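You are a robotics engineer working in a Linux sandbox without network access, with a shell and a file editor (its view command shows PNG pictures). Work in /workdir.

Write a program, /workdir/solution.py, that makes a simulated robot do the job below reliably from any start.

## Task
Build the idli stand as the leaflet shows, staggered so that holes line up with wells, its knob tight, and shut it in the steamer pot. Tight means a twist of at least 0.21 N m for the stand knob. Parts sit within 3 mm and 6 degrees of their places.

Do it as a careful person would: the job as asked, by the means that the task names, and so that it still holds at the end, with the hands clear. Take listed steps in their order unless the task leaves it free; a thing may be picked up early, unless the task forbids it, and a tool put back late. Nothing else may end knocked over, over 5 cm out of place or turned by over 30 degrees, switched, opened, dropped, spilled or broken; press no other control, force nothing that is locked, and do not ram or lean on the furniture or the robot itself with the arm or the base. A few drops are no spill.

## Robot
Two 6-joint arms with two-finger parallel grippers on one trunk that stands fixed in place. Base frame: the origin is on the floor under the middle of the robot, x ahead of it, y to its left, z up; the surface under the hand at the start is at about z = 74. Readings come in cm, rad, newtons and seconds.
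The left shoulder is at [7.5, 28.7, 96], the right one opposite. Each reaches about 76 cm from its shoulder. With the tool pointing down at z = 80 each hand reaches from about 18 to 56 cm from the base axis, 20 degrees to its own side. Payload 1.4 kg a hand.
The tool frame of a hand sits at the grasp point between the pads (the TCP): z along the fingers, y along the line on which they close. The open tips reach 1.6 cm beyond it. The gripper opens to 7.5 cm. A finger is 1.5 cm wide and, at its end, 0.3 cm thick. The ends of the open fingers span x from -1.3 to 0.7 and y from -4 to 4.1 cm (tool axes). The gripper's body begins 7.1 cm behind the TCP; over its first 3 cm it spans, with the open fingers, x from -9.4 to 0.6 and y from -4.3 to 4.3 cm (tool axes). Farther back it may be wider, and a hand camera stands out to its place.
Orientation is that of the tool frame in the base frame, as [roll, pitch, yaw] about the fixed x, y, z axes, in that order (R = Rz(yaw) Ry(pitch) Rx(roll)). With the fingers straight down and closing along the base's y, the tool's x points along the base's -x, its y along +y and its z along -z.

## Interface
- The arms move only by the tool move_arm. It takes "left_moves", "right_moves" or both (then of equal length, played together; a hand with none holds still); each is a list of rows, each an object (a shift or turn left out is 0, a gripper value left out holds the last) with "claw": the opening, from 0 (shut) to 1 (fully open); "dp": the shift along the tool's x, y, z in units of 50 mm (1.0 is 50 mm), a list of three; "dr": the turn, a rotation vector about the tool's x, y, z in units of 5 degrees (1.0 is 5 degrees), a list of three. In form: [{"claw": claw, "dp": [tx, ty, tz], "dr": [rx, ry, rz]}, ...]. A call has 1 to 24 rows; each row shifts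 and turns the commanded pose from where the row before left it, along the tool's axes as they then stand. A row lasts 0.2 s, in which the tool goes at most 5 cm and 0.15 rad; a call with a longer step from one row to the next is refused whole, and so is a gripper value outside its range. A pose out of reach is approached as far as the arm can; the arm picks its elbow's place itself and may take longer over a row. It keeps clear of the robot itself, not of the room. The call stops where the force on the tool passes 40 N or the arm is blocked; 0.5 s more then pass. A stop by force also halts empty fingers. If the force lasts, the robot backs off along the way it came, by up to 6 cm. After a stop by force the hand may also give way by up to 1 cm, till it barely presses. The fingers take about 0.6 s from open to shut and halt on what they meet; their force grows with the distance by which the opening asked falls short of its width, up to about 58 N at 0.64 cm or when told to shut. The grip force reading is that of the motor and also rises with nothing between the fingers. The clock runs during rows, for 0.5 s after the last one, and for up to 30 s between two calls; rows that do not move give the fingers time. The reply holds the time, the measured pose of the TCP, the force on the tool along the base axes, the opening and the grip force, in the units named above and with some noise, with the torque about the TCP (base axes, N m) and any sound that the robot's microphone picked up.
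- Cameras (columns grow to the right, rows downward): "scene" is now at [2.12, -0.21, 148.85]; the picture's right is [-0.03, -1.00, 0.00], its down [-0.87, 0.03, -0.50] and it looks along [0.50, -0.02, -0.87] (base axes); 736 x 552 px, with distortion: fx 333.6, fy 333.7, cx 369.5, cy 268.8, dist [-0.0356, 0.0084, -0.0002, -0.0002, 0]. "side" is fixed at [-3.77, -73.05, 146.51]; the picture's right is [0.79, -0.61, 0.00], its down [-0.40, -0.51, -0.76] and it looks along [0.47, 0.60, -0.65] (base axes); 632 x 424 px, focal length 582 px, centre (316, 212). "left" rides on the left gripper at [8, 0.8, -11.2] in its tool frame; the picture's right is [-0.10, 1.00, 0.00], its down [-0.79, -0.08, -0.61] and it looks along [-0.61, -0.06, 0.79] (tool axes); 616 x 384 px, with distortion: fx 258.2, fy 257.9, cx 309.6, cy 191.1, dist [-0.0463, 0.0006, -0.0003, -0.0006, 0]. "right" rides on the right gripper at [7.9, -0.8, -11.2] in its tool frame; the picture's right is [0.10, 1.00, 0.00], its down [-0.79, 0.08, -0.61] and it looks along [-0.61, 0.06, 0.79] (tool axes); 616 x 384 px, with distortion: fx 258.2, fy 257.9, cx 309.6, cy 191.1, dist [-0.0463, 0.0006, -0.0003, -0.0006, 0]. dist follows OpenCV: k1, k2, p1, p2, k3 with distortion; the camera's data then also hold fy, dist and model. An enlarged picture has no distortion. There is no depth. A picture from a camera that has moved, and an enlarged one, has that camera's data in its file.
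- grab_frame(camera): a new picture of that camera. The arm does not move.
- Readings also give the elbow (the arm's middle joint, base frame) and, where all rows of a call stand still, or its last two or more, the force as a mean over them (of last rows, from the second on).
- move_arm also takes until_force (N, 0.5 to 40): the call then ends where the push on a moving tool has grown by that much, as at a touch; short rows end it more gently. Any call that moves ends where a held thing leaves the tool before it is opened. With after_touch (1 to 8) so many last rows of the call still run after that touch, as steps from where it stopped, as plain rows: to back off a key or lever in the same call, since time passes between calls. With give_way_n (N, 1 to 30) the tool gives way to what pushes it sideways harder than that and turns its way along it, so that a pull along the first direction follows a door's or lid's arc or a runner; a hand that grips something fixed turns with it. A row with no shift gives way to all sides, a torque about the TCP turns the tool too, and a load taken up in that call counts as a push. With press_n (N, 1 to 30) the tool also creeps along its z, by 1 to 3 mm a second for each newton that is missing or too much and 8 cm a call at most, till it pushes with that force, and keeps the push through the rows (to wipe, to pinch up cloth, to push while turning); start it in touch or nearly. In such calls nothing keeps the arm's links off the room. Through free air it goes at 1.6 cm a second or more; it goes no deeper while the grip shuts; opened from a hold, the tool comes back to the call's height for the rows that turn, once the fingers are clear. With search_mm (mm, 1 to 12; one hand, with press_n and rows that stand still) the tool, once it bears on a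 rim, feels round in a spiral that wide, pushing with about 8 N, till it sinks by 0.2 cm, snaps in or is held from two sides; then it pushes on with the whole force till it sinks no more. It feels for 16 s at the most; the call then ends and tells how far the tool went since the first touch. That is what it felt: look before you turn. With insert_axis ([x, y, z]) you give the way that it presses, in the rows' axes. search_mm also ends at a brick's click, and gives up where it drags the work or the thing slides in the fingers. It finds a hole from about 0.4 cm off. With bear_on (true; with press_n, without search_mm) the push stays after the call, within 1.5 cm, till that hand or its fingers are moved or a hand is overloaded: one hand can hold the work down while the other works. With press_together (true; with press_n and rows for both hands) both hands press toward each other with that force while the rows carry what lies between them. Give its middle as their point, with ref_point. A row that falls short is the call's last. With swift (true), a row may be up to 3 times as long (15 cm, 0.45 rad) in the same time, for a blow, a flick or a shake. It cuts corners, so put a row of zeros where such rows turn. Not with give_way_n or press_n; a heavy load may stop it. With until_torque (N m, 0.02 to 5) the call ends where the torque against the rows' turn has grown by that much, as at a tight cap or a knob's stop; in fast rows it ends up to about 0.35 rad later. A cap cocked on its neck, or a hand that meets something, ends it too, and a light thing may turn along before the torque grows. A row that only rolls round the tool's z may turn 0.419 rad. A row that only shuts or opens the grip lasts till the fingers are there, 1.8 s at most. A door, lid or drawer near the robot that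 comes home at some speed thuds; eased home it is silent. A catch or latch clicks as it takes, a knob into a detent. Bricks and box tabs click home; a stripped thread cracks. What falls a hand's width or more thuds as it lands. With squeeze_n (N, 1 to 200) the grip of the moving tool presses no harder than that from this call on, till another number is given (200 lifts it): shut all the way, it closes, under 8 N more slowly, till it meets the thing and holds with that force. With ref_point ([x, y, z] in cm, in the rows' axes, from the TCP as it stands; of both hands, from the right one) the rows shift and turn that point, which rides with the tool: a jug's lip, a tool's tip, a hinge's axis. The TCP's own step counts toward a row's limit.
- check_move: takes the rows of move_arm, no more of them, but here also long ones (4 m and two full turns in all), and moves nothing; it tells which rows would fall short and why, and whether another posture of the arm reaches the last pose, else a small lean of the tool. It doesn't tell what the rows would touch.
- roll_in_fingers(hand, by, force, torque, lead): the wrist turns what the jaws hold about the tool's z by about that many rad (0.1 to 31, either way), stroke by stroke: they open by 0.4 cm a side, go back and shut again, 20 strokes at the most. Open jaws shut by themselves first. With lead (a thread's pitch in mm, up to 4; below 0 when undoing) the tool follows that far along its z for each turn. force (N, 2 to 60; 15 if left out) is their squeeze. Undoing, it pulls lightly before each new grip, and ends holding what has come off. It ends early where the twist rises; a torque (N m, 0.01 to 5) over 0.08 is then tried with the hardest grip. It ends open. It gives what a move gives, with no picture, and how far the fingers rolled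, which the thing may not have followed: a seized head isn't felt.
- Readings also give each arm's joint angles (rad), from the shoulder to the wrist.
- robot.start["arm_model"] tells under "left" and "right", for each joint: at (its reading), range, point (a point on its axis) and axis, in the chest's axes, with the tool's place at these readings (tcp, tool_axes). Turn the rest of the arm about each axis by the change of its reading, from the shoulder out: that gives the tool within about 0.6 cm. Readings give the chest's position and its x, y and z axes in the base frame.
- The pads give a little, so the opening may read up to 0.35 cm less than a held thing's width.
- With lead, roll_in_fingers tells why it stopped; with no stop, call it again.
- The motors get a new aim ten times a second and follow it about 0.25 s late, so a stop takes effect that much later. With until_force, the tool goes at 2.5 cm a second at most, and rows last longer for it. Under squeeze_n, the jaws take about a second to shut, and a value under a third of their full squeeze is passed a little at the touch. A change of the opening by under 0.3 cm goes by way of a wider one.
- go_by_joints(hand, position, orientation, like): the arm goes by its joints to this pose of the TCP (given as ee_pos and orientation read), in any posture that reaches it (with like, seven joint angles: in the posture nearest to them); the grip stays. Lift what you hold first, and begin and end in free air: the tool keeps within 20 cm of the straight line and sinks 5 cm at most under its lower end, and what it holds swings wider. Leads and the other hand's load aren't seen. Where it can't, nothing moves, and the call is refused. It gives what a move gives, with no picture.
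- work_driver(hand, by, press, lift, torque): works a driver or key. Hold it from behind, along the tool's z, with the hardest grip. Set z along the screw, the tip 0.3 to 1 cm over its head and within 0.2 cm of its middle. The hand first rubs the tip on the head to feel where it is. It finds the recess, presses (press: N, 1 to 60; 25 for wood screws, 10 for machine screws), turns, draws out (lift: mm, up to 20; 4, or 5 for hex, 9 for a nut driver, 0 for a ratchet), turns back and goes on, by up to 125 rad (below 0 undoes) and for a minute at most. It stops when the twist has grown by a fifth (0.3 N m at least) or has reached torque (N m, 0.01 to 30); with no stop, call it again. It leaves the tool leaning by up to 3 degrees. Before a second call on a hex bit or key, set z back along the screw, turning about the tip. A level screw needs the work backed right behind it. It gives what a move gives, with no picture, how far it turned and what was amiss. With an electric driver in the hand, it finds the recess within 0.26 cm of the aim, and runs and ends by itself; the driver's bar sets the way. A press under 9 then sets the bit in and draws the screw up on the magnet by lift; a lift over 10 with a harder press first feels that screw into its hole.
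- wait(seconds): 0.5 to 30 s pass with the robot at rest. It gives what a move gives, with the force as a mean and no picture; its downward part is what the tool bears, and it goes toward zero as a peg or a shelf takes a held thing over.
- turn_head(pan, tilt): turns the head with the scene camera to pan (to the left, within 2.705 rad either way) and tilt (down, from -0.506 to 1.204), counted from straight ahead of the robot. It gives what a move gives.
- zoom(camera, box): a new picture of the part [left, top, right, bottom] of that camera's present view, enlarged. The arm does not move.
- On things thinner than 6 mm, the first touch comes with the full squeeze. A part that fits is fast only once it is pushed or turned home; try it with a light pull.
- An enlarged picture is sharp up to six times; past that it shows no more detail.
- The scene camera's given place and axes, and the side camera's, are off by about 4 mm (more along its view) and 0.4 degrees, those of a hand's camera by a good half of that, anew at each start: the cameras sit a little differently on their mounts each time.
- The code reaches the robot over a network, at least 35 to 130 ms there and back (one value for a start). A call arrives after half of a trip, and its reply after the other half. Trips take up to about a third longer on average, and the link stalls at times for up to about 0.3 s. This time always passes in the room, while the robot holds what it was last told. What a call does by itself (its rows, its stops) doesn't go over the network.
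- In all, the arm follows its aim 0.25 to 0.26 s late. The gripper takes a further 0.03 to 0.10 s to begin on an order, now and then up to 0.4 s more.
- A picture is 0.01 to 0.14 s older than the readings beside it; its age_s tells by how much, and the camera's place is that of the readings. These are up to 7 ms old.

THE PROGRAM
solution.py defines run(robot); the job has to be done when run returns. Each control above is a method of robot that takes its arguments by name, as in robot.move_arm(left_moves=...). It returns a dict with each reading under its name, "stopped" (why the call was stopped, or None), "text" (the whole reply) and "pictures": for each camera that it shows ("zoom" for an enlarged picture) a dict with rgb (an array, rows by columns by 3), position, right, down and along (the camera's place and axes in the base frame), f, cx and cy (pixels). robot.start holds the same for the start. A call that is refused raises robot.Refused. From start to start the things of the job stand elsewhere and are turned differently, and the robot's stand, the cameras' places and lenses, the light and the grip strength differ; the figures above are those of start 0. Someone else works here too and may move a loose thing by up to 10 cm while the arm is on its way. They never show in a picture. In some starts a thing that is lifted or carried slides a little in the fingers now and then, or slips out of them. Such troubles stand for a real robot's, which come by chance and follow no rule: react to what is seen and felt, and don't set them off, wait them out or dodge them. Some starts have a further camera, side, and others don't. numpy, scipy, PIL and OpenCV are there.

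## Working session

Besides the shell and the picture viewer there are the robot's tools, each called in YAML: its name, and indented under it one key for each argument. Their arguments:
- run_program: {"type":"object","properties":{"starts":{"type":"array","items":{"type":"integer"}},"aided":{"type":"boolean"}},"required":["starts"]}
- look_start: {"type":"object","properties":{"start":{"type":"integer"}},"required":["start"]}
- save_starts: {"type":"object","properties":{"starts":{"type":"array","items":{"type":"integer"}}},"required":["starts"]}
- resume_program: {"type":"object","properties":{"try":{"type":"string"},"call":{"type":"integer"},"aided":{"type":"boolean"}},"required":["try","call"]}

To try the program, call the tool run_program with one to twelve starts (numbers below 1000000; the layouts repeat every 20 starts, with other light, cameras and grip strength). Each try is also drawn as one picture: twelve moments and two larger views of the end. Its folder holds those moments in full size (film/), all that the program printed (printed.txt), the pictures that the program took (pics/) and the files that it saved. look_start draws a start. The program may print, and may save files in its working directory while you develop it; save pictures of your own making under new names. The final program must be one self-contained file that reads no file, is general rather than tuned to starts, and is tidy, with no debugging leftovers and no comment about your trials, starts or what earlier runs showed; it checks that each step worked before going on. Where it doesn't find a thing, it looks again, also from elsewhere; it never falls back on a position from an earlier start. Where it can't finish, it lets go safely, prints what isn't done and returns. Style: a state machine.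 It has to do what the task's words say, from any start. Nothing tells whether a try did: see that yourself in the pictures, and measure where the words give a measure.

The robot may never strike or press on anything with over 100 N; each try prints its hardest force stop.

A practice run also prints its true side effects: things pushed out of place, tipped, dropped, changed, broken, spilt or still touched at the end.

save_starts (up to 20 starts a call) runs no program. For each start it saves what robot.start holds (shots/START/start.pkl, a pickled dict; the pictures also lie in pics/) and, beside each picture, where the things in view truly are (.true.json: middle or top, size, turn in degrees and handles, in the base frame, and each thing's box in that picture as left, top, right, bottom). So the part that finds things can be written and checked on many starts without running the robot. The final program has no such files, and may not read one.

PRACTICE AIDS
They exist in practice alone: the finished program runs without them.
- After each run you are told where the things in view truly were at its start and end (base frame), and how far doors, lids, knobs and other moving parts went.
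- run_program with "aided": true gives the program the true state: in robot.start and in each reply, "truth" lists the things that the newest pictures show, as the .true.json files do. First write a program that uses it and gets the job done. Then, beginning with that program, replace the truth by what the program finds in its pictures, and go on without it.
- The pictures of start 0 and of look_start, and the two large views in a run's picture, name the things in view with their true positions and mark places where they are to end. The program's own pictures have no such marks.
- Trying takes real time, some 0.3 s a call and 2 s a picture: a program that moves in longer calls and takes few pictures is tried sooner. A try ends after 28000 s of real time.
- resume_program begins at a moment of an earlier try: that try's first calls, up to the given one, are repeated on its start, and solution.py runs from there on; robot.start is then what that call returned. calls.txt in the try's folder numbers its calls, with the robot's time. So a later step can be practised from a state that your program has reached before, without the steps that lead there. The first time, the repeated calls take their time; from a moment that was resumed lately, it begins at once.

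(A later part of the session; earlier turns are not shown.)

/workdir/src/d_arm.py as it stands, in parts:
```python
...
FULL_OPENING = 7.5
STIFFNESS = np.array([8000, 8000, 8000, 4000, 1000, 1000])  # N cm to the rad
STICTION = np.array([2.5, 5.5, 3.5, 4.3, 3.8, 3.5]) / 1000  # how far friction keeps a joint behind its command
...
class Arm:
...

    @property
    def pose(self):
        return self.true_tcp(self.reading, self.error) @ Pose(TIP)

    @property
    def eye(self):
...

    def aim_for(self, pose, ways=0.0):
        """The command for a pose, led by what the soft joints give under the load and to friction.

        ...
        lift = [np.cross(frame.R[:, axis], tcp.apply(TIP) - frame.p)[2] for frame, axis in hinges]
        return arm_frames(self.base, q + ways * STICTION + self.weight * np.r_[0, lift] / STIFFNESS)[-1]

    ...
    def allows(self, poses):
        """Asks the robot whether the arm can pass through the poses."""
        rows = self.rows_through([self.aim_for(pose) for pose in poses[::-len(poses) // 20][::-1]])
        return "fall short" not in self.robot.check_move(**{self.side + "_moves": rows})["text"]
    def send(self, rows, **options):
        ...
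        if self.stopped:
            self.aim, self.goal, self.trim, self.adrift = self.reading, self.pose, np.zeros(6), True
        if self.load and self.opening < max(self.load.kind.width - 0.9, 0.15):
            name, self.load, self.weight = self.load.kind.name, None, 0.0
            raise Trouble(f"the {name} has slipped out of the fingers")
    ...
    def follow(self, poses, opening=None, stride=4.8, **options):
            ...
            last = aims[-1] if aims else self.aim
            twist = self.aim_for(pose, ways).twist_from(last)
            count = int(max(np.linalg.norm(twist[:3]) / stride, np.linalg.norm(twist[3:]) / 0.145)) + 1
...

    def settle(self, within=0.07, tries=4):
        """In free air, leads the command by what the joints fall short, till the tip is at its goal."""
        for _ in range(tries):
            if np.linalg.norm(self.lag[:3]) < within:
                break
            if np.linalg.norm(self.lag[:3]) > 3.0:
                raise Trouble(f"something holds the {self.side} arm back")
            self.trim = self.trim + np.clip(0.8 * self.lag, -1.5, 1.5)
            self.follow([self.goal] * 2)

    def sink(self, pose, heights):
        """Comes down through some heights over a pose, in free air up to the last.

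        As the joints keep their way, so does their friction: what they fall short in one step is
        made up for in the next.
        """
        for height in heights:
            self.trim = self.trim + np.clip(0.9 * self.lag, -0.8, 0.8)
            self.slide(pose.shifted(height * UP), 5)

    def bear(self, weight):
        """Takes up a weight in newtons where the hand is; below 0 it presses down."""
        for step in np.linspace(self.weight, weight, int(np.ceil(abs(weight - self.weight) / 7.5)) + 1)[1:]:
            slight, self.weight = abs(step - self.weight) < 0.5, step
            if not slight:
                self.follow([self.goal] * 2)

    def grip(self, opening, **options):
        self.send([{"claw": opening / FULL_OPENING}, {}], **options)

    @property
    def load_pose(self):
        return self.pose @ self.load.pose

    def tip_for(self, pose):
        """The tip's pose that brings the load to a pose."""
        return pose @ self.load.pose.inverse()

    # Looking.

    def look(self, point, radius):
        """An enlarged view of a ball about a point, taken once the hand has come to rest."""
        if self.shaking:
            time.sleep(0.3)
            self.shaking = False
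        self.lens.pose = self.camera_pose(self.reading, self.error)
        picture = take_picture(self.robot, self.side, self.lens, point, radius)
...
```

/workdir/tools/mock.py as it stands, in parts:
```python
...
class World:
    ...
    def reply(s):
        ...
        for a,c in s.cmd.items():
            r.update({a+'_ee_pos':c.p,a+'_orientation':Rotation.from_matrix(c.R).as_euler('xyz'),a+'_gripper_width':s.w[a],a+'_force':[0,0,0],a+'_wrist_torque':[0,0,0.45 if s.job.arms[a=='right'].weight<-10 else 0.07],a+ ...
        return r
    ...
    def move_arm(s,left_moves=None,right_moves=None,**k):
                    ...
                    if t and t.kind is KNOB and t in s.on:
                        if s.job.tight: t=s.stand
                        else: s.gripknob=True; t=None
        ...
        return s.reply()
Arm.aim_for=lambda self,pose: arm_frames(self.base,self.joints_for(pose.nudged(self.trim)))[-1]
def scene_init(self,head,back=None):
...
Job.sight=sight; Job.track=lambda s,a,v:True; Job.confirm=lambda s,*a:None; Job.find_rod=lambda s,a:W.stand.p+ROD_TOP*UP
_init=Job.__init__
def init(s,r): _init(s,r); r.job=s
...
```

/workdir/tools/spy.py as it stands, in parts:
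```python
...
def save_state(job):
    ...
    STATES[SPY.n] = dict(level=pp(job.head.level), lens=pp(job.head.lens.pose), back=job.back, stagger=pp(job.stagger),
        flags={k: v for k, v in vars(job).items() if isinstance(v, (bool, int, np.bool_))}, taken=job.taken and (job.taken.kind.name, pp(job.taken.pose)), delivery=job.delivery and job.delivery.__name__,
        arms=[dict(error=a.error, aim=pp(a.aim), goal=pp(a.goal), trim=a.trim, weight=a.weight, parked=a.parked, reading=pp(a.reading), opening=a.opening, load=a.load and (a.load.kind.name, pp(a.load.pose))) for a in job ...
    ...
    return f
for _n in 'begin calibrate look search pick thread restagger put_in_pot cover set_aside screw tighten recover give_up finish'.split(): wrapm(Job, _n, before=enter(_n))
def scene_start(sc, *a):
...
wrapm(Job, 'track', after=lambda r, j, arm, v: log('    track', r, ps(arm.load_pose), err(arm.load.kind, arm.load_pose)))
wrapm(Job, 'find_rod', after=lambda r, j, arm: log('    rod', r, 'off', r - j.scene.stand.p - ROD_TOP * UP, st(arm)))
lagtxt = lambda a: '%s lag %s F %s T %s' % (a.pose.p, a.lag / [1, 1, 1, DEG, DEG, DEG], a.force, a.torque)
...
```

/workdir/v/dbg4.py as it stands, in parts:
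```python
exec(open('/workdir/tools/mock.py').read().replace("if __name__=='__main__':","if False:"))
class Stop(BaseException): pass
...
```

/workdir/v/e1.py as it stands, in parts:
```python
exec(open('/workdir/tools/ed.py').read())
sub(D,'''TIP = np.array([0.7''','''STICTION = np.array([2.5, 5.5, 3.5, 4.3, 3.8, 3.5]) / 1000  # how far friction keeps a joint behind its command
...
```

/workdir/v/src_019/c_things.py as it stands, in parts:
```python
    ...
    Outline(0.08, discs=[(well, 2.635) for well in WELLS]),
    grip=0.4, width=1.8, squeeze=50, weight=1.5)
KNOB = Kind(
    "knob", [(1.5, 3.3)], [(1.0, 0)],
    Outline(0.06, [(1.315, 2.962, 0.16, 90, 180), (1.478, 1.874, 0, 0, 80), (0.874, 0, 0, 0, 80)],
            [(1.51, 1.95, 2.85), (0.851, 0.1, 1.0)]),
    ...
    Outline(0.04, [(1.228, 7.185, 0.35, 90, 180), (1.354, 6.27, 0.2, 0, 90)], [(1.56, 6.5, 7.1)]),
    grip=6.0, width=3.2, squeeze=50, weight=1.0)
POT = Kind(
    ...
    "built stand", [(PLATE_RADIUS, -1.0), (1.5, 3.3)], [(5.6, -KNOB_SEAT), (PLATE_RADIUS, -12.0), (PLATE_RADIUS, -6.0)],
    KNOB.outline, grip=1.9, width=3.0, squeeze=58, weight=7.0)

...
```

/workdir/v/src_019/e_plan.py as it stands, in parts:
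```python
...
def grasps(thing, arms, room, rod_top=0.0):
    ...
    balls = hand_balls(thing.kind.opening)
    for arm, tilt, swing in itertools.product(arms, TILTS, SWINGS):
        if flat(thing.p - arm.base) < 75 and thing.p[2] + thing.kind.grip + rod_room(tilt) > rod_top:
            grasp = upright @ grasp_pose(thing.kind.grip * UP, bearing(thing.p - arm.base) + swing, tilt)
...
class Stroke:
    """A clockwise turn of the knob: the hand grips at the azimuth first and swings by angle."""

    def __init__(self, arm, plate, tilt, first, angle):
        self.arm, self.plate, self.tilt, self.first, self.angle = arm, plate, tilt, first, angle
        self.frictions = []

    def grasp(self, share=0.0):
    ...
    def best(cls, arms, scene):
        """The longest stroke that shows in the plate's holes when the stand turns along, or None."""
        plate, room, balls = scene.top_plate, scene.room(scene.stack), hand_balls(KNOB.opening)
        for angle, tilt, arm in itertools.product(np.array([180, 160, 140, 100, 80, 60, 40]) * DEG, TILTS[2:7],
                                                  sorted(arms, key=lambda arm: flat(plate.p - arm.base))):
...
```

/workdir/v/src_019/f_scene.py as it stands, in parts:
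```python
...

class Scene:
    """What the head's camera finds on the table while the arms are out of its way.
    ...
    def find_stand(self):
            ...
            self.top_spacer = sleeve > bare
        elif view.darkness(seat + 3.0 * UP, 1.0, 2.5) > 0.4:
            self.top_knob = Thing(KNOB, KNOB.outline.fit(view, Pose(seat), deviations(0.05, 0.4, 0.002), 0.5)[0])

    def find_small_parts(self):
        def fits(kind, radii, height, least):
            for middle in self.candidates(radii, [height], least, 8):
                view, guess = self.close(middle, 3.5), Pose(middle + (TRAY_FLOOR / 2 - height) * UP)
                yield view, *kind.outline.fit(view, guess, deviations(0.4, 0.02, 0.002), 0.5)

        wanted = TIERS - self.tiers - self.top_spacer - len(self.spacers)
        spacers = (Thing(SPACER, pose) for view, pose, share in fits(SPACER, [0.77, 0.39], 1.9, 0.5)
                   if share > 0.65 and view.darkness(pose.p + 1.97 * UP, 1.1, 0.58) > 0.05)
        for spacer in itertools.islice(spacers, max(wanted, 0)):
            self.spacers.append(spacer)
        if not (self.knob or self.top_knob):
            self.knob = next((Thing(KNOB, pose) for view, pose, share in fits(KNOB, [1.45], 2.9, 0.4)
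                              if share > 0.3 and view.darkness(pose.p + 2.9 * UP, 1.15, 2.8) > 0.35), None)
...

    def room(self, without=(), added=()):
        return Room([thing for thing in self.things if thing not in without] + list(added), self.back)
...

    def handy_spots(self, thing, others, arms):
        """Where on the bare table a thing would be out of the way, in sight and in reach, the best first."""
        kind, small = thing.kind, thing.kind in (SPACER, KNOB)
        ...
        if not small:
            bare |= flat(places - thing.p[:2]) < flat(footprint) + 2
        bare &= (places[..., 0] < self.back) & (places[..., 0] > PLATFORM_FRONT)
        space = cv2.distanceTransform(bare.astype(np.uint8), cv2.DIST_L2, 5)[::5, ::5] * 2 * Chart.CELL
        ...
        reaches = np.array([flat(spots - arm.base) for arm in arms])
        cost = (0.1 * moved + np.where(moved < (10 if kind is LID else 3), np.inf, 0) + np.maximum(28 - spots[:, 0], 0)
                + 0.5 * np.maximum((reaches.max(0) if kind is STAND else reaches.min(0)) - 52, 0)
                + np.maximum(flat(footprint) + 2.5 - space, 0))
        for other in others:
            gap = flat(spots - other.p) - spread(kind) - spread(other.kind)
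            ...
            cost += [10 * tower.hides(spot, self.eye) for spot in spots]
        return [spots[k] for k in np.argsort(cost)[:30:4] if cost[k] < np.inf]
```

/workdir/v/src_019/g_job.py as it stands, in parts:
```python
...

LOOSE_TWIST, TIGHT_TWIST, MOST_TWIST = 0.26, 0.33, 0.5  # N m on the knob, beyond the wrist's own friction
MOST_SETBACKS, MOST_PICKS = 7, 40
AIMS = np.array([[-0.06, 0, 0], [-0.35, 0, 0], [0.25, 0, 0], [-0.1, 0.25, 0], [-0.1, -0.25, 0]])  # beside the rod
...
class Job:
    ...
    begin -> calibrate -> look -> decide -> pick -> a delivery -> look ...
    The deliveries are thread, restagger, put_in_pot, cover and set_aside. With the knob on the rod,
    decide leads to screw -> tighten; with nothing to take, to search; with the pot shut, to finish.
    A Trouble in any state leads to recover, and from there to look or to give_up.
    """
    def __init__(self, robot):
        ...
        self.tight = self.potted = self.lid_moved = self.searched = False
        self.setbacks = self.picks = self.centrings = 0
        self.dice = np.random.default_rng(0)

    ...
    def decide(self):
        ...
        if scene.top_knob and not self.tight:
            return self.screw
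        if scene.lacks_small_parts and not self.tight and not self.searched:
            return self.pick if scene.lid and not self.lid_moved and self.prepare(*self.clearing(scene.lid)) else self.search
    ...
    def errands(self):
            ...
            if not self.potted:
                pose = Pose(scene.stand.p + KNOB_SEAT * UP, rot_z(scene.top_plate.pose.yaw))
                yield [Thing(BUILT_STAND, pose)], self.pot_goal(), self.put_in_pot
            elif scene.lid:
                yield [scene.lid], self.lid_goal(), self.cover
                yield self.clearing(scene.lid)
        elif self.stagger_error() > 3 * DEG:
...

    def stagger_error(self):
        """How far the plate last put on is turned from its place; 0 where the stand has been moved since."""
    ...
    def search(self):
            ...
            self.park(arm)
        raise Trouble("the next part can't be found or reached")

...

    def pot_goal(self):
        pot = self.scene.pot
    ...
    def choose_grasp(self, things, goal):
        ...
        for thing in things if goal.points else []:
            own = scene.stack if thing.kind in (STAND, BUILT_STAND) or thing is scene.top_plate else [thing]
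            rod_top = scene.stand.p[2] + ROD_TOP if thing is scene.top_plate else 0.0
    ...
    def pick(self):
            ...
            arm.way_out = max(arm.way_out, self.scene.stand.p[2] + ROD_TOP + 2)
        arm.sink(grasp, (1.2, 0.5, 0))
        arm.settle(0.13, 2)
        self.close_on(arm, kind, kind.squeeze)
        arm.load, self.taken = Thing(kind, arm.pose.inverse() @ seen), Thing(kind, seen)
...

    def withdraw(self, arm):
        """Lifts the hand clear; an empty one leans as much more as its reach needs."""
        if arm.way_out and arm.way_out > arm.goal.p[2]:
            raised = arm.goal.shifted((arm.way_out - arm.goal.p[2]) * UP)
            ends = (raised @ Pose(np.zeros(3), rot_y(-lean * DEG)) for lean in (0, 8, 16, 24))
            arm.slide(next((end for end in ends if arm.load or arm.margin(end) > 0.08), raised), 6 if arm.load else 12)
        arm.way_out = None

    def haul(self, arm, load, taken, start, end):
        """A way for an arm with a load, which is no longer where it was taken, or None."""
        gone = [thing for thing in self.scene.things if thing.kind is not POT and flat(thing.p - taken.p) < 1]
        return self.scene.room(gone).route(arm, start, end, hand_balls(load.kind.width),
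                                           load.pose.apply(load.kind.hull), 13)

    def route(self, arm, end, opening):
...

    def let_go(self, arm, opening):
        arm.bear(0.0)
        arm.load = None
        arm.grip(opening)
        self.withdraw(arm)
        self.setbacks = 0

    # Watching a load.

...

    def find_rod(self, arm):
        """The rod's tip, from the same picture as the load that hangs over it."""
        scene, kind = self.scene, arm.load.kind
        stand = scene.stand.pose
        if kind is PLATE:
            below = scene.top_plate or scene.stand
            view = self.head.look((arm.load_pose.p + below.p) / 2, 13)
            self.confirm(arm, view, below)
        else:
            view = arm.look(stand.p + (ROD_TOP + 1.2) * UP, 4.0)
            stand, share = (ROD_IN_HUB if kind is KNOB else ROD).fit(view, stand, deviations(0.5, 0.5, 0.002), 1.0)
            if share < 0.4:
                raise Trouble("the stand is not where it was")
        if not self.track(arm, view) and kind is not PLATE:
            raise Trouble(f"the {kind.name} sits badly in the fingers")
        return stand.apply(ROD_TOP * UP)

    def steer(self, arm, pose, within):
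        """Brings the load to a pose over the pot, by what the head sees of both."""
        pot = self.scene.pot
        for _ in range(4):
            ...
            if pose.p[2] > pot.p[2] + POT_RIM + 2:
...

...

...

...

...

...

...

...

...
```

```bash
cd /workdir
cat > v/e2.py <<'EOF'
exec(open('/workdir/tools/ed.py').read())
# ---- arm
sub(D,'[8000, 8000, 8000, 4000, 1000, 1000]','[8000, 8000, 8000, 1000, 1000, 1000]')
sub(D,'''            self.aim, self.goal, self.trim, self.adrift = self.reading, self.pose, np.zeros(6), True
''','''            self.aim, self.goal, self.trim, self.adrift = self.reading, self.pose, np.zeros(6), True
            self.weight = max(self.weight, 0.0)
''')
between(D,'    def settle(self','    def bear(self','''    def settle(self, within=0.07, tries=4):
        """In free air, leads the command by what the joints fall short, till the tip is at its goal."""
        for _ in range(tries):
            miss = np.linalg.norm(self.lag[:3] * [1, 1, 0.5])
            if miss < within:
                break
            if miss > 2.5:
                raise Trouble(f"something holds the {self.side} arm back")
            self.trim = self.trim + (0.5 if miss < 0.25 else 0.9) * self.lag
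            self.follow([self.goal] * 2)

    def sink(self, pose, heights):
        """Comes down through some heights over a pose, in free air up to the last, learning from each step."""
        for height in heights:
            self.trim = self.trim + np.clip(0.4 * self.lag, -0.5, 0.5)
            self.slide(pose.shifted(height * UP), 5)

''')
between(D,'    def bear(self','    @property\n    def load_pose','''    def bear(self, weight):
        """Takes up a weight in newtons where the hand is; below 0 it presses down."""
        for step in np.linspace(self.weight, weight, int(np.ceil(abs(weight - self.weight) / 7.5)) + 1)[1:]:
            slight, self.weight = abs(step - self.weight) < 0.5, step
            if not slight:
                self.follow([self.goal], stride=0.8)

    def most_press(self, pose):
        """The hardest push at a pose whose command lies near enough not to be taken for a blocked arm."""
        slack = self.aim_for(pose, weight=0.0).p - self.aim_for(pose, weight=-20.0).p
        return 20.0 * 10.5 / np.linalg.norm(slack)

    def grip(self, opening, **options):
        self.send([{"claw": opening / FULL_OPENING}, {}], **options)

    def release(self, opening):
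        """Opens the fingers, if need be again after a stop."""
        self.load, self.weight = None, 0.0
        for _ in range(3):
            with contextlib.suppress(Trouble):
                self.follow([self.goal] * 3, opening)
            if self.opening > opening - 0.5:
                return
        raise Trouble(f"the {self.side} fingers don't open")

''')
sub(D,'def aim_for(self, pose, ways=0.0):','def aim_for(self, pose, weight, ways=0.0):')
sub(D,'what the soft joints give under the load and to friction','what the soft joints give to a weight and to friction')
sub(D,'ways * STICTION + self.weight *','ways * STICTION + weight *')
sub(D,'self.aim_for(pose, ways)','self.aim_for(pose, self.weight, ways)')
sub(D,'[self.aim_for(pose) for pose','[self.aim_for(pose, self.weight) for pose')
sub(D,'self.aim_for(pose, weight=0.0).p - self.aim_for(pose, weight=-20.0).p','self.aim_for(pose, 0.0).p - self.aim_for(pose, -20.0).p')
# ---- things
sub(C,'grip=0.4, width=1.8, squeeze=50, weight=1.5','grip=0.4, width=1.8, squeeze=50, weight=1.3')
sub(C,'''    Outline(0.06, [(1.315, 2.962''','''    Outline(0.1, [(1.315, 2.962, 0.16, 90, 180), (1.478, 1.874, 0, 0, 80)], [(1.51, 1.95, 2.85)]),
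    Outline(0.06, [(1.315, 2.962''')
sub(C,'squeeze=50, weight=1.0)','squeeze=50, weight=2.2)')
sub(C,'KNOB.outline, grip=1.9, width=3.0, squeeze=58, weight=7.0','KNOB.handle, grip=1.9, width=3.0, squeeze=58, weight=6.3')
# ---- scene
between(F,'        elif view.darkness(seat + 3.0','    def find_small_parts','''        else:
            self.top_knob = knob_at(view, Pose(seat + THREAD_LENGTH / 2 * UP), deviations(0.05, 0.4, 0.002))

''')
between(F,'    def find_small_parts','    @property\n    def things','''    def find_small_parts(self):
        def leads(radii, height, least):
            for middle in self.candidates(radii, [height], least, 8):
                yield self.close(middle, 3.5), Pose(middle + (TRAY_FLOOR / 2 - height) * UP), deviations(0.4, 0.02, 0.002)

        wanted = TIERS - self.tiers - self.top_spacer - len(self.spacers)
        for spacer in itertools.islice(filter(None, itertools.starmap(spacer_at, leads([0.77, 0.39], 1.9, 0.5))),
                                       max(wanted, 0)):
            self.spacers.append(spacer)
        if not (self.knob or self.top_knob):
            self.knob = next(filter(None, itertools.starmap(knob_at, leads([1.45], 2.9, 0.4))), None)

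''')
sub(F,'class Scene:','''def spacer_at(view, guess, sigma):
    """A spacer near a guess, known by its bright ring, or None."""
    pose, share = SPACER.outline.fit(view, guess, sigma, 0.5)
    return Thing(SPACER, pose) if share > 0.65 and view.darkness(pose.p + 1.97 * UP, 1.1, 0.58) > 0.05 else None


def knob_at(view, guess, sigma):
    """The knob near a guess, known by its outline, its dark rim and the colourless gloss on its top, or None."""
    pose, share = KNOB.outline.fit(view, guess, sigma, 0.5)
    _, pixels, normals = KNOB.outline.in_picture(view, pose)
    outward = normals * np.sign(((pixels - pixels.mean(0)) * normals).sum(1))[:, None] * view.scale(pose.p)
    rim, ground = (view.sample((pixels + step * outward)[None])[0].mean(1) + 1 for step in (-0.25, 0.3))
    top = view.sample(view.project(np.vstack([pose.p + ring(r, 3.1) for r in (0.3, 0.6, 0.9)]))[None])[0] + 1
    rim, gloss = np.median(rim), np.percentile(top.mean(1), 90)
    dark, glossy = 1 - rim / max(gloss, np.percentile(ground, 80)), 1 - rim / gloss
    return Thing(KNOB, pose) if share + dark + glossy / 2 - np.ptp(top.mean(0)) / top.mean() > 1.15 else None


class Scene:''')
sub(F,'''    def handy_spots(self, thing, others, arms):
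        """Where on the bare table a thing would be out of the way, in sight and in reach, the best first."""''','''    def handy_spots(self, thing, others, arms, sliding=False):
        """Where on the bare table a thing would be out of the way, in sight and in reach, the best first.

        For sliding, the straight way there has to be bare as well.
        """''')
sub(F,'< flat(footprint) + 2\n','< kind.radius + 2\n')
sub(F,'''        cost = (0.1 * moved + np.where(moved < (10 if kind is LID else 3), np.inf, 0) + np.maximum(28 - spots[:, 0], 0)
                + 0.5 * np.maximum((reaches.max(0) if kind is STAND else reaches.min(0)) - 52, 0)
                + np.maximum(flat(footprint) + 2.5 - space, 0))
''','''        beyond = (reaches.max(0) if kind is STAND else reaches.min(0)) - (43 if kind is BUILT_STAND else 52)
        cost = (0.1 * moved + np.maximum(28 - spots[:, 0], 0) + 0.5 * np.maximum(beyond, 0)
                + np.maximum(flat(footprint) + 2.5 - space, 0))
''')
sub(F,'''        return [spots[k] for k in np.argsort(cost)''','''        if sliding and np.isfinite(cost).any():
            free = cKDTree(spots[np.isfinite(cost)])
            for share in (0.25, 0.5, 0.75):
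                cost[free.query(thing.p + share * (spots - thing.p))[0] > 0.9] = np.inf
        cost[moved < (10 if kind is LID else 3)] = np.inf
        return [spots[k] for k in np.argsort(cost)''')
# ---- planning
sub(E,'''    for arm, tilt, swing in itertools.product(arms, TILTS, SWINGS):
''','''    for arm, tilt, swing in itertools.product(arms, TILTS[:-2] if thing.kind is BUILT_STAND else TILTS, SWINGS):
''')
sub(E,'''        self.frictions = []
''','')
sub(E,'''        """The longest stroke that shows in the plate's holes when the stand turns along, or None."""
        plate, room, balls = scene.top_plate, scene.room(scene.stack), hand_balls(KNOB.opening)
        for angle, tilt, arm in itertools.product(np.array([180, 160, 140, 100, 80, 60, 40]) * DEG, TILTS[2:7],''','''        """The longest stroke that shows in the plate's wells when the stand turns along, or None."""
        plate, room, balls = scene.top_plate, scene.room(scene.stack), hand_balls(cls.OPENING)
        for angle, tilt, arm in itertools.product(np.array([180, 160, 150, 90, 75, 60, 45]) * DEG, TILTS[2:7],''')
sub(E,'''swings by angle."""

''','''swings by angle."""

    OPENING = KNOB.width + 2.2

''')
# ---- job
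between(G,'LOOSE_TWIST,','MOST_SETBACKS,','''PRESS = 24.0  # N on the knob, so that the stand's foot holds on the table
FREE_TWIST, TIGHT_TWIST, MOST_TWIST = 0.22, 0.37, 0.47  # N m as read, of which the joints' friction takes about 0.11
''')
sub(G,'''    The deliveries are thread, restagger, put_in_pot, cover and set_aside. With the knob on the rod,
    decide leads to screw -> tighten; with nothing to take, to search; with the pot shut, to finish.
''','''    The deliveries are thread, restagger, draw_near, put_in_pot, cover and set_aside. With the knob on
    the rod, decide leads to reach_knob -> screw ... -> tighten; with nothing to take, to search; with
    the pot shut, to finish.
''')
sub(G,'''        self.setbacks = self.picks = self.centrings = 0
''','''        self.setbacks = self.picks = self.drawings = self.pressings = self.centrings = 0
        self.turns = 0.0
''')
sub(G,'''            return self.screw
        if scene.lacks''','''            far = min(flat(scene.stand.p - arm.base) for arm in self.arms) > 47.5 and self.drawings < 2
            return self.pick if far and self.prepare(*self.drawing()) else self.reach_knob
        if scene.lacks''')
sub(G,'''self.pot_goal(), self.put_in_pot
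''','''self.pot_goal(), self.put_in_pot
                if scene.top_knob and not scene.potted and self.drawings < 4:
                    yield self.drawing()
''')
sub(G,'''    def stagger_error(self):''','''    def drawing(self):
        return [self.scene.top_knob], self.near_goal(), self.draw_near

    def stagger_error(self):''')
sub(G,'''        raise Trouble("the next part can't be found or reached")''','''        self.setbacks += 2
        raise Trouble("the next part can't be found or reached")''')
sub(G,'''    def pot_goal(self):''','''    def near_goal(self):
        """Places to which the stand can slide, handy for the arm that serves the pot."""
        scene = self.scene
        others = [thing for thing in scene.things if thing not in scene.stack]
        arm = min(self.arms, key=lambda arm: flat((scene.pot or scene.stand).p - arm.base))
        spots = scene.handy_spots(scene.built_stand, others, [arm], sliding=True)
        return Goal(scene.room(scene.stack), [np.r_[spot[:2], scene.top_knob.p[2]] for spot in spots], HOVER)

    def pot_goal(self):''')
sub(G,'''                pose = Pose(scene.stand.p + KNOB_SEAT * UP, rot_z(scene.top_plate.pose.yaw))
                yield [Thing(BUILT_STAND, pose)], self''','''                yield [scene.built_stand], self''')
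sub(F,'''    def room(self, without''','''    @property
    def built_stand(self):
        return Thing(BUILT_STAND, Pose(self.stand.p + KNOB_SEAT * UP, rot_z(self.top_plate.pose.yaw)))

    def room(self, without''')
sub(G,'if thing.kind in (STAND, BUILT_STAND) or thing is scene.top_plate else [thing]','if thing.kind is BUILT_STAND or thing in scene.stack else [thing]')
sub(G,'''        arm.sink(grasp, (1.2, 0.5, 0))
        arm.settle(0.13, 2)
''','''        arm.sink(grasp, (1.0, 0))
        arm.settle(0.15, 2)
''')
between(G,'    def withdraw(self','    def haul(','''    def withdraw(self, arm):
        """Lifts the hand clear, and its load out of the pot; an empty one leans as much more as its reach needs."""
        rise, pot = (arm.way_out or 0.0) - arm.goal.p[2], self.scene and self.scene.pot
        if arm.load and pot and flat(arm.load_pose.p - pot.p) < POT.radius:
            rise = max(rise, pot.p[2] + POT_RIM + 2 - arm.load_pose.apply(arm.load.kind.hull)[:, 2].min())
        if rise > 0.2:
            raised = arm.goal.shifted(rise * UP)
            ends = (raised @ Pose(np.zeros(3), rot_y(-lean * DEG)) for lean in (0, 8, 16, 24))
            arm.slide(next((end for end in ends if arm.load or arm.margin(end) > 0.08), raised), 6 if arm.load else 12)
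            if not arm.load and arm.lag[2] > 1.8:
                raise Trouble(f"something hangs on the {arm.side} hand")
        arm.way_out = None

''')
between(G,'    def let_go(self','    # Watching a load','''    def let_go(self, arm, opening):
        with contextlib.suppress(Trouble):
            arm.bear(0.0)
        arm.release(opening)
        self.withdraw(arm)

''')
between(G,'    def find_rod(self','    def steer(','''    def find_rod(self, arm):
        """The rod's tip, as the camera sees it that also watches the load over it.

        A hand's camera tells its distance poorly, so that is meant with where the head saw the stand.
        """
        scene, kind = self.scene, arm.load.kind
        known = scene.stand.p + ROD_TOP * UP
        if kind is PLATE:
            below = scene.top_plate or scene.stand
            view = self.head.look((arm.load_pose.p + below.p) / 2, 13)
            self.confirm(arm, view, below)
            self.track(arm, view)
            return known
        view = arm.look(known - 1.1 * UP, 2.4)
        stand, share = (ROD_IN_HUB if kind is KNOB else ROD).fit(view, scene.stand.pose, deviations(0.5, 0.5, 0.002), 1.0)
        if share < (0.3 if kind is KNOB else 0.4):
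            raise Trouble("the stand is not where it was")
        if not self.track(arm, arm.look(arm.load_pose.apply(kind.grip * UP), kind.grip + 1.2)):
            raise Trouble(f"the {kind.name} sits badly in the fingers")
        tip = stand.apply(ROD_TOP * UP)
        sight = (tip - view.pose.p) / np.linalg.norm(tip - view.pose.p)
        return tip + sight * ((known - tip) @ sight) / 2

''')
sub(G,'so that is meant with where the head saw the stand','so that is averaged with where the head saw the stand')
sub(G,'''            arm.slide(arm.goal.shifted(-0.8 * UP), 2.5)
            arm.load = None
''','''            arm.bear(-3.0)
            arm.load, self.turns = None, 0.0
''')
sub(G,'''            if arm.lag[2] < -1.2:
                raise Trouble(f"the {kind.name} sticks on the rod")
        self.let_go(arm, kind.opening)
''','''            if arm.lag[2] < -1.2 or flat(arm.lag) > 0.8:
                raise Trouble(f"the {kind.name} sticks on the rod")
        self.let_go(arm, kind.opening)
        self.setbacks = 0
''')
between(G,'    def slip_on(self','    def restagger','''    def slip_on(self, arm, at_tip):
        """Lowers the load over the rod's tip in steps too short to slide it off; tells whether it went freely."""
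        def went(depth):
            offset = arm.load_pose.p - at_tip.p
            return offset[2] < 0.4 - depth and flat(offset) < 0.6

        arm.sink(arm.tip_for(at_tip), (1.2, 0.55, -0.8))
        if went(0.8) and arm.load.kind is not KNOB:
            arm.slide(arm.goal.shifted(-0.7 * UP), 4)
            return went(1.3)
        return went(0.8)

''')
sub(G,'''    def put_in_pot(self):''','''    def draw_near(self):
        """Slides the stand over the table by its knob, with a light push that keeps a loose knob on the rod."""
        arm = self.carrier
        end, knob = self.near_goal().best(arm, arm.load)[2], arm.load_pose
        self.drawings += 1
        tip, arm.load = arm.tip_for(Pose(np.r_[(end or knob).p[:2], knob.p[2]], (end or knob).R)), None
        arm.bear(-2.0)
        arm.slide(tip, 3)
        self.let_go(arm, KNOB.opening)
        return self.look

    def put_in_pot(self):''')
sub(G,'''        self.let_go(arm, BUILT_STAND.opening)
''','''        self.let_go(arm, BUILT_STAND.opening)
        self.setbacks = 0
''')
sub(G,'middle, arm.weight = arm.goal, -2.5','arm.bear(-1.5)\n        middle = arm.goal')
sub(G,'''        setbacks = self.setbacks
        self.let_go(arm, arm.load.kind.opening)
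        self.setbacks = setbacks
''','''        self.let_go(arm, arm.load.kind.opening)
''')
between(G,'    def take_knob(self','    # Endings.','''    def reach_knob(self):
        """Chooses a stroke, brings the open hand down round the knob and grips it."""
        stroke = self.stroke = Stroke.best(self.arms, self.scene)
        if not stroke:
            raise Trouble("no hand can turn the knob")
        arm = stroke.arm
        self.travel(arm, stroke.grasp(0.5).shifted(HOVER * UP), opening=stroke.OPENING)
        arm.settle(0.3, 1)
        seen = self.sight(arm, stroke.plate)
        stroke.plate.pose = Pose(seen.p, rot_z(seen.yaw))
        arm.way_out = arm.goal.p[2]
        arm.slide(stroke.grasp(0.5), 5)
        self.take_knob()
        return self.screw

    def take_knob(self):
        """Swings the open hand back round the knob and grips; tells how far the top plate has turned since."""
        stroke = self.stroke
        arm, plate = stroke.arm, stroke.plate
        back = wrap(bearing(stroke.grasp().R[:, 1]) - bearing(arm.goal.R[:, 1]) - 2.5) + 2.5
        arm.turn_about(plate.p, back)
        seen = self.sight(arm, plate)
        if flat(seen.p - plate.p) > 1.1:
            raise Trouble("the stand is not where it was")
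        turned, plate.pose = wrap(seen.yaw - plate.pose.yaw, PLATE_PERIOD), Pose(plate.p, rot_z(seen.yaw))
        arm.goal = stroke.grasp()
        arm.settle(0.25, 2)
        self.close_on(arm, KNOB, KNOB.squeeze)
        return abs(turned)

    def screw(self):
        """Turns the knob down by one stroke; once it is seated, the stand turns with it."""
        stroke = self.stroke
        arm = stroke.arm
        arm.weight = -3.0
        arm.turn_about(stroke.plate.p, -stroke.angle, until_torque=0.5)
        blocked = arm.stopped
        self.turns += stroke.angle / (2 * np.pi)
        arm.release(stroke.OPENING)
        return self.tighten if self.take_knob() > 20 * DEG or blocked or self.turns > 7.5 else self.screw

    def tighten(self):
        """Presses the stand onto the table, so that it can't turn along, and twists the knob tight."""
        stroke = self.stroke
        arm, enough = stroke.arm, TIGHT_TWIST - 0.02 * min(self.pressings, 2)
        self.close_on(arm, KNOB, BUILT_STAND.squeeze)
        arm.bear(-min(PRESS + 3 * self.pressings, arm.most_press(arm.goal), 30))
        twists = np.zeros(0)
        for _ in range(int(min(stroke.angle, 100 * DEG) / (8 * DEG))):
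            arm.turn_about(stroke.plate.p, -8 * DEG, 4 * DEG)
            twists = np.append(twists, arm.torque[2])
            if twists[-1] > MOST_TWIST or (twists > enough).sum() > 2 or flat(arm.lag) > 1.5:
                break
        self.tight = twists[-1] > MOST_TWIST or (twists > enough).sum() > 1
        arm.bear(0.0)
        arm.release(stroke.OPENING)
        if self.tight:
            self.withdraw(arm)
            self.setbacks = 0
            return self.look
        self.setbacks += 1
        if self.setbacks > MOST_SETBACKS:
            raise Trouble("the knob doesn't get tight")
        self.take_knob()
        if twists.max() < FREE_TWIST:
            self.turns = min(self.turns, 6.0)
            return self.screw
        self.pressings += 1
        return self.tighten

''')
sub(G,'''                with contextlib.suppress(Trouble, self.robot.Refused):
                    arm.bear(0.0)
                    arm.grip(min(max(arm.opening + 1.5, KNOB.opening), FULL_OPENING))
''','''                with contextlib.suppress(Trouble, self.robot.Refused):
                    self.let_go(arm, np.clip(arm.opening + 1.5, KNOB.opening, FULL_OPENING))
''')
sub(G,'''        self.let_go(arm, LID.opening)
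''','''        self.let_go(arm, LID.opening)
        self.setbacks = 0
''')
T='tools/spy.py'
sub(T,'put_in_pot cover set_aside screw','draw_near put_in_pot cover set_aside reach_knob screw')
sub(T,"wrapm(Job, 'find_rod', after=lambda r, j, arm: log('    rod', r, 'off', r - j.scene.stand.p - ROD_TOP * UP, st(arm)))",
"""wrapm(Job, 'find_rod', after=lambda r, j, arm: log('    rod', r, 'off', r - j.scene.stand.p - ROD_TOP * UP, st(arm), err(STAND, Pose(r - ROD_TOP * UP))))
wrapm(Job, 'slip_on', after=lambda r, j, arm, at: log('    slip_on', r, arm.load_pose.p - at.p))
wrapm(Arm, 'take_readings', after=lambda r, a, reply: setattr(a, 'force', np.array(reply[a.side + '_force'])))
wrapm(Arm, 'bear', after=lambda r, a, w: log('    bear %.1f' % w, SPY.n, lagtxt(a)))
wrapm(Arm, 'release', after=lambda r, a, w: log('    release', SPY.n, 'opening %.2f' % a.opening, lagtxt(a)))""")
sub(T,"if isinstance(v, (bool, int, np.bool_))}","if isinstance(v, (bool, int, float, np.bool_)) and k != 'back'}")
M='tools/mock.py'
sub(M,"Arm.aim_for=lambda self,pose: arm","Arm.most_press=lambda self,pose:24\nArm.aim_for=lambda self,pose,*a: arm")
sub(M,"                        if s.job.tight: t=s.stand","                        if s.job.tight or s.job.state_name=='pick': t=s.stand")
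sub(M,"_init=Job.__init__","""def named(n):
    f=getattr(Job,n)
    def g(self): self.state_name=n; return f(self)
    g.__name__=n; setattr(Job,n,g)
for _n in('pick','reach_knob'): named(_n)
_init=Job.__init__""")
sub(M,"0.45 if s.job","0.48 if s.job")
EOF
python3 v/e2.py && tools/build.sh && (timeout 550 python3 tools/mock.py 0 3 5 6 > v/m1.txt 2>&1 & timeout 550 python3 tools/mock.py 7 10 14 16 > v/m2.txt 2>&1; wait; cut -c1-600 v/m1.txt v/m2.txt)
```

```text
0  sim 731 cpu 11 stroke ('r', 180, 6) rspace t47 drop2.8 | lplate t47 drop1.5 | rspace t47 drop0.1 | lplate t40 drop0.1 | rspace t40 drop0.1 | lplate t33 drop0.1 | lspace t33 drop0.1 | lplate t33 drop0.1 | rknob t33 drop0.7 | rstand t25 drop-0.0 ASIDE[37. -1.] | rstand t40 drop-0.0 | rlid t33 drop-0.0 | >The stand is built, its knob is tight and it is shut in the pot.
3  sim 761 cpu 9 stroke ('l', 180, 16) lspace t47 drop2.8 | lplate t47 drop1.5 | lspace t47 drop0.1 | lplate t40 drop0.1 | rspace t33 drop0.1 | lplate t33 drop0.1 | rlid t6 drop-0.1 ASIDE[ 48. -44.] | rspace t40 drop0.1 | lplate t33 drop0.1 | lknob t47 drop0.7 | lstand t25 drop-0.0 ASIDE[41.  3.] | rstand t55 drop-0.0 | rlid t55 drop-0.0 | >The stand is built, its knob is tight and it is shut in the pot.
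5  sim 734 cpu 10 stroke ('l', 180, 6) lspace t47 drop2.8 | lplate t47 drop1.5 | lspace t47 drop0.1 | lplate t40 drop0.1 | lspace t40 drop0.1 | lplate t40 drop0.1 | lspace t40 drop0.1 | lplate t40 drop0.1 | rknob t47 drop0.7 | lstand t40 drop-0.0 ASIDE[36.  0.] | rstand t40 drop-0.0 | rlid t33 drop-0.0 | >The stand is built, its knob is tight and it is shut in the pot.
6  sim 725 cpu 10 stroke ('r', 180, 16) rspace t47 drop2.8 | rplate t47 drop1.5 | rspace t47 drop0.1 | rplate t40 drop0.1 | rspace t33 drop0.1 | rplate t40 drop0.1 | rspace t25 drop0.1 | lplate t47 drop0.1 | rknob t33 drop0.7 | rstand t25 drop-0.0 ASIDE[ 46. -15.] | rstand t40 drop-0.0 | rlid t40 drop-0.0 | >The stand is built, its knob is tight and it is shut in the pot.
7  sim 742 cpu 11 stroke ('r', 180, 6) rspace t47 drop2.8 | rplate t47 drop1.5 | rspace t47 drop0.1 | lplate t40 drop0.1 | rspace t40 drop0.1 | lplate t40 drop0.1 | rspace t47 drop0.1 | lplate t40 drop0.1 | rknob t47 drop0.7 | rstand t33 drop-0.0 ASIDE[37. -1.] | rstand t40 drop-0.0 | rlid t33 drop-0.0 | >The stand is built, its knob is tight and it is shut in the pot.
10  sim 767 cpu 12 stroke ('r', 180, 6) lspace t47 drop2.8 | lplate t47 drop1.5 | lspace t47 drop0.1 | lplate t40 drop0.1 | lspace t40 drop0.1 | lplate t33 drop0.1 | rspace t25 drop0.1 | lplate t33 drop0.1 | rlid t16 drop-0.1 ASIDE[ 45. -48.] | rknob t33 drop0.7 | lstand t33 drop-0.0 ASIDE[37. -1.] | rstand t47 drop-0.0 | rlid t33 drop-0.0 | >The stand is built, its knob is tight and it is shut in the pot.
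14  sim 730 cpu 11 stroke ('l', 180, 6) lspace t47 drop2.8 | lplate t47 drop1.5 | lspace t47 drop0.1 | lplate t40 drop0.1 | lspace t40 drop0.1 | lplate t25 drop0.1 | lspace t25 drop0.1 | lplate t33 drop0.1 | lknob t33 drop0.7 | lstand t25 drop-0.0 ASIDE[34.  2.] | rstand t47 drop-0.0 | rlid t33 drop-0.0 | >The stand is built, its knob is tight and it is shut in the pot.
16  sim 773 cpu 11 stroke ('l', 180, 6) lspace t47 drop2.8 | lplate t47 drop1.5 | lspace t47 drop0.1 | lplate t40 drop0.1 | lspace t40 drop0.1 | lplate t40 drop0.1 | rlid t-4 drop-0.1 ASIDE[ 36. -44.] | rspace t40 drop0.1 | lplate t40 drop0.1 | lknob t47 drop0.7 | lstand t40 drop-0.0 ASIDE[32.  4.] | rstand t47 drop-0.0 | rlid t33 drop-0.0 | >The stand is built, its knob is tight and it is shut in the pot.
```

```bash
cd /workdir && ls && wc -l src/*
```

```text
pics
runs
shots
solution.py
src
start0
tools
v
  152 src/a_core.py
  293 src/b_vision.py
   95 src/c_things.py
  265 src/d_arm.py
  240 src/e_plan.py
  245 src/f_scene.py
  660 src/g_job.py
 1950 total
```

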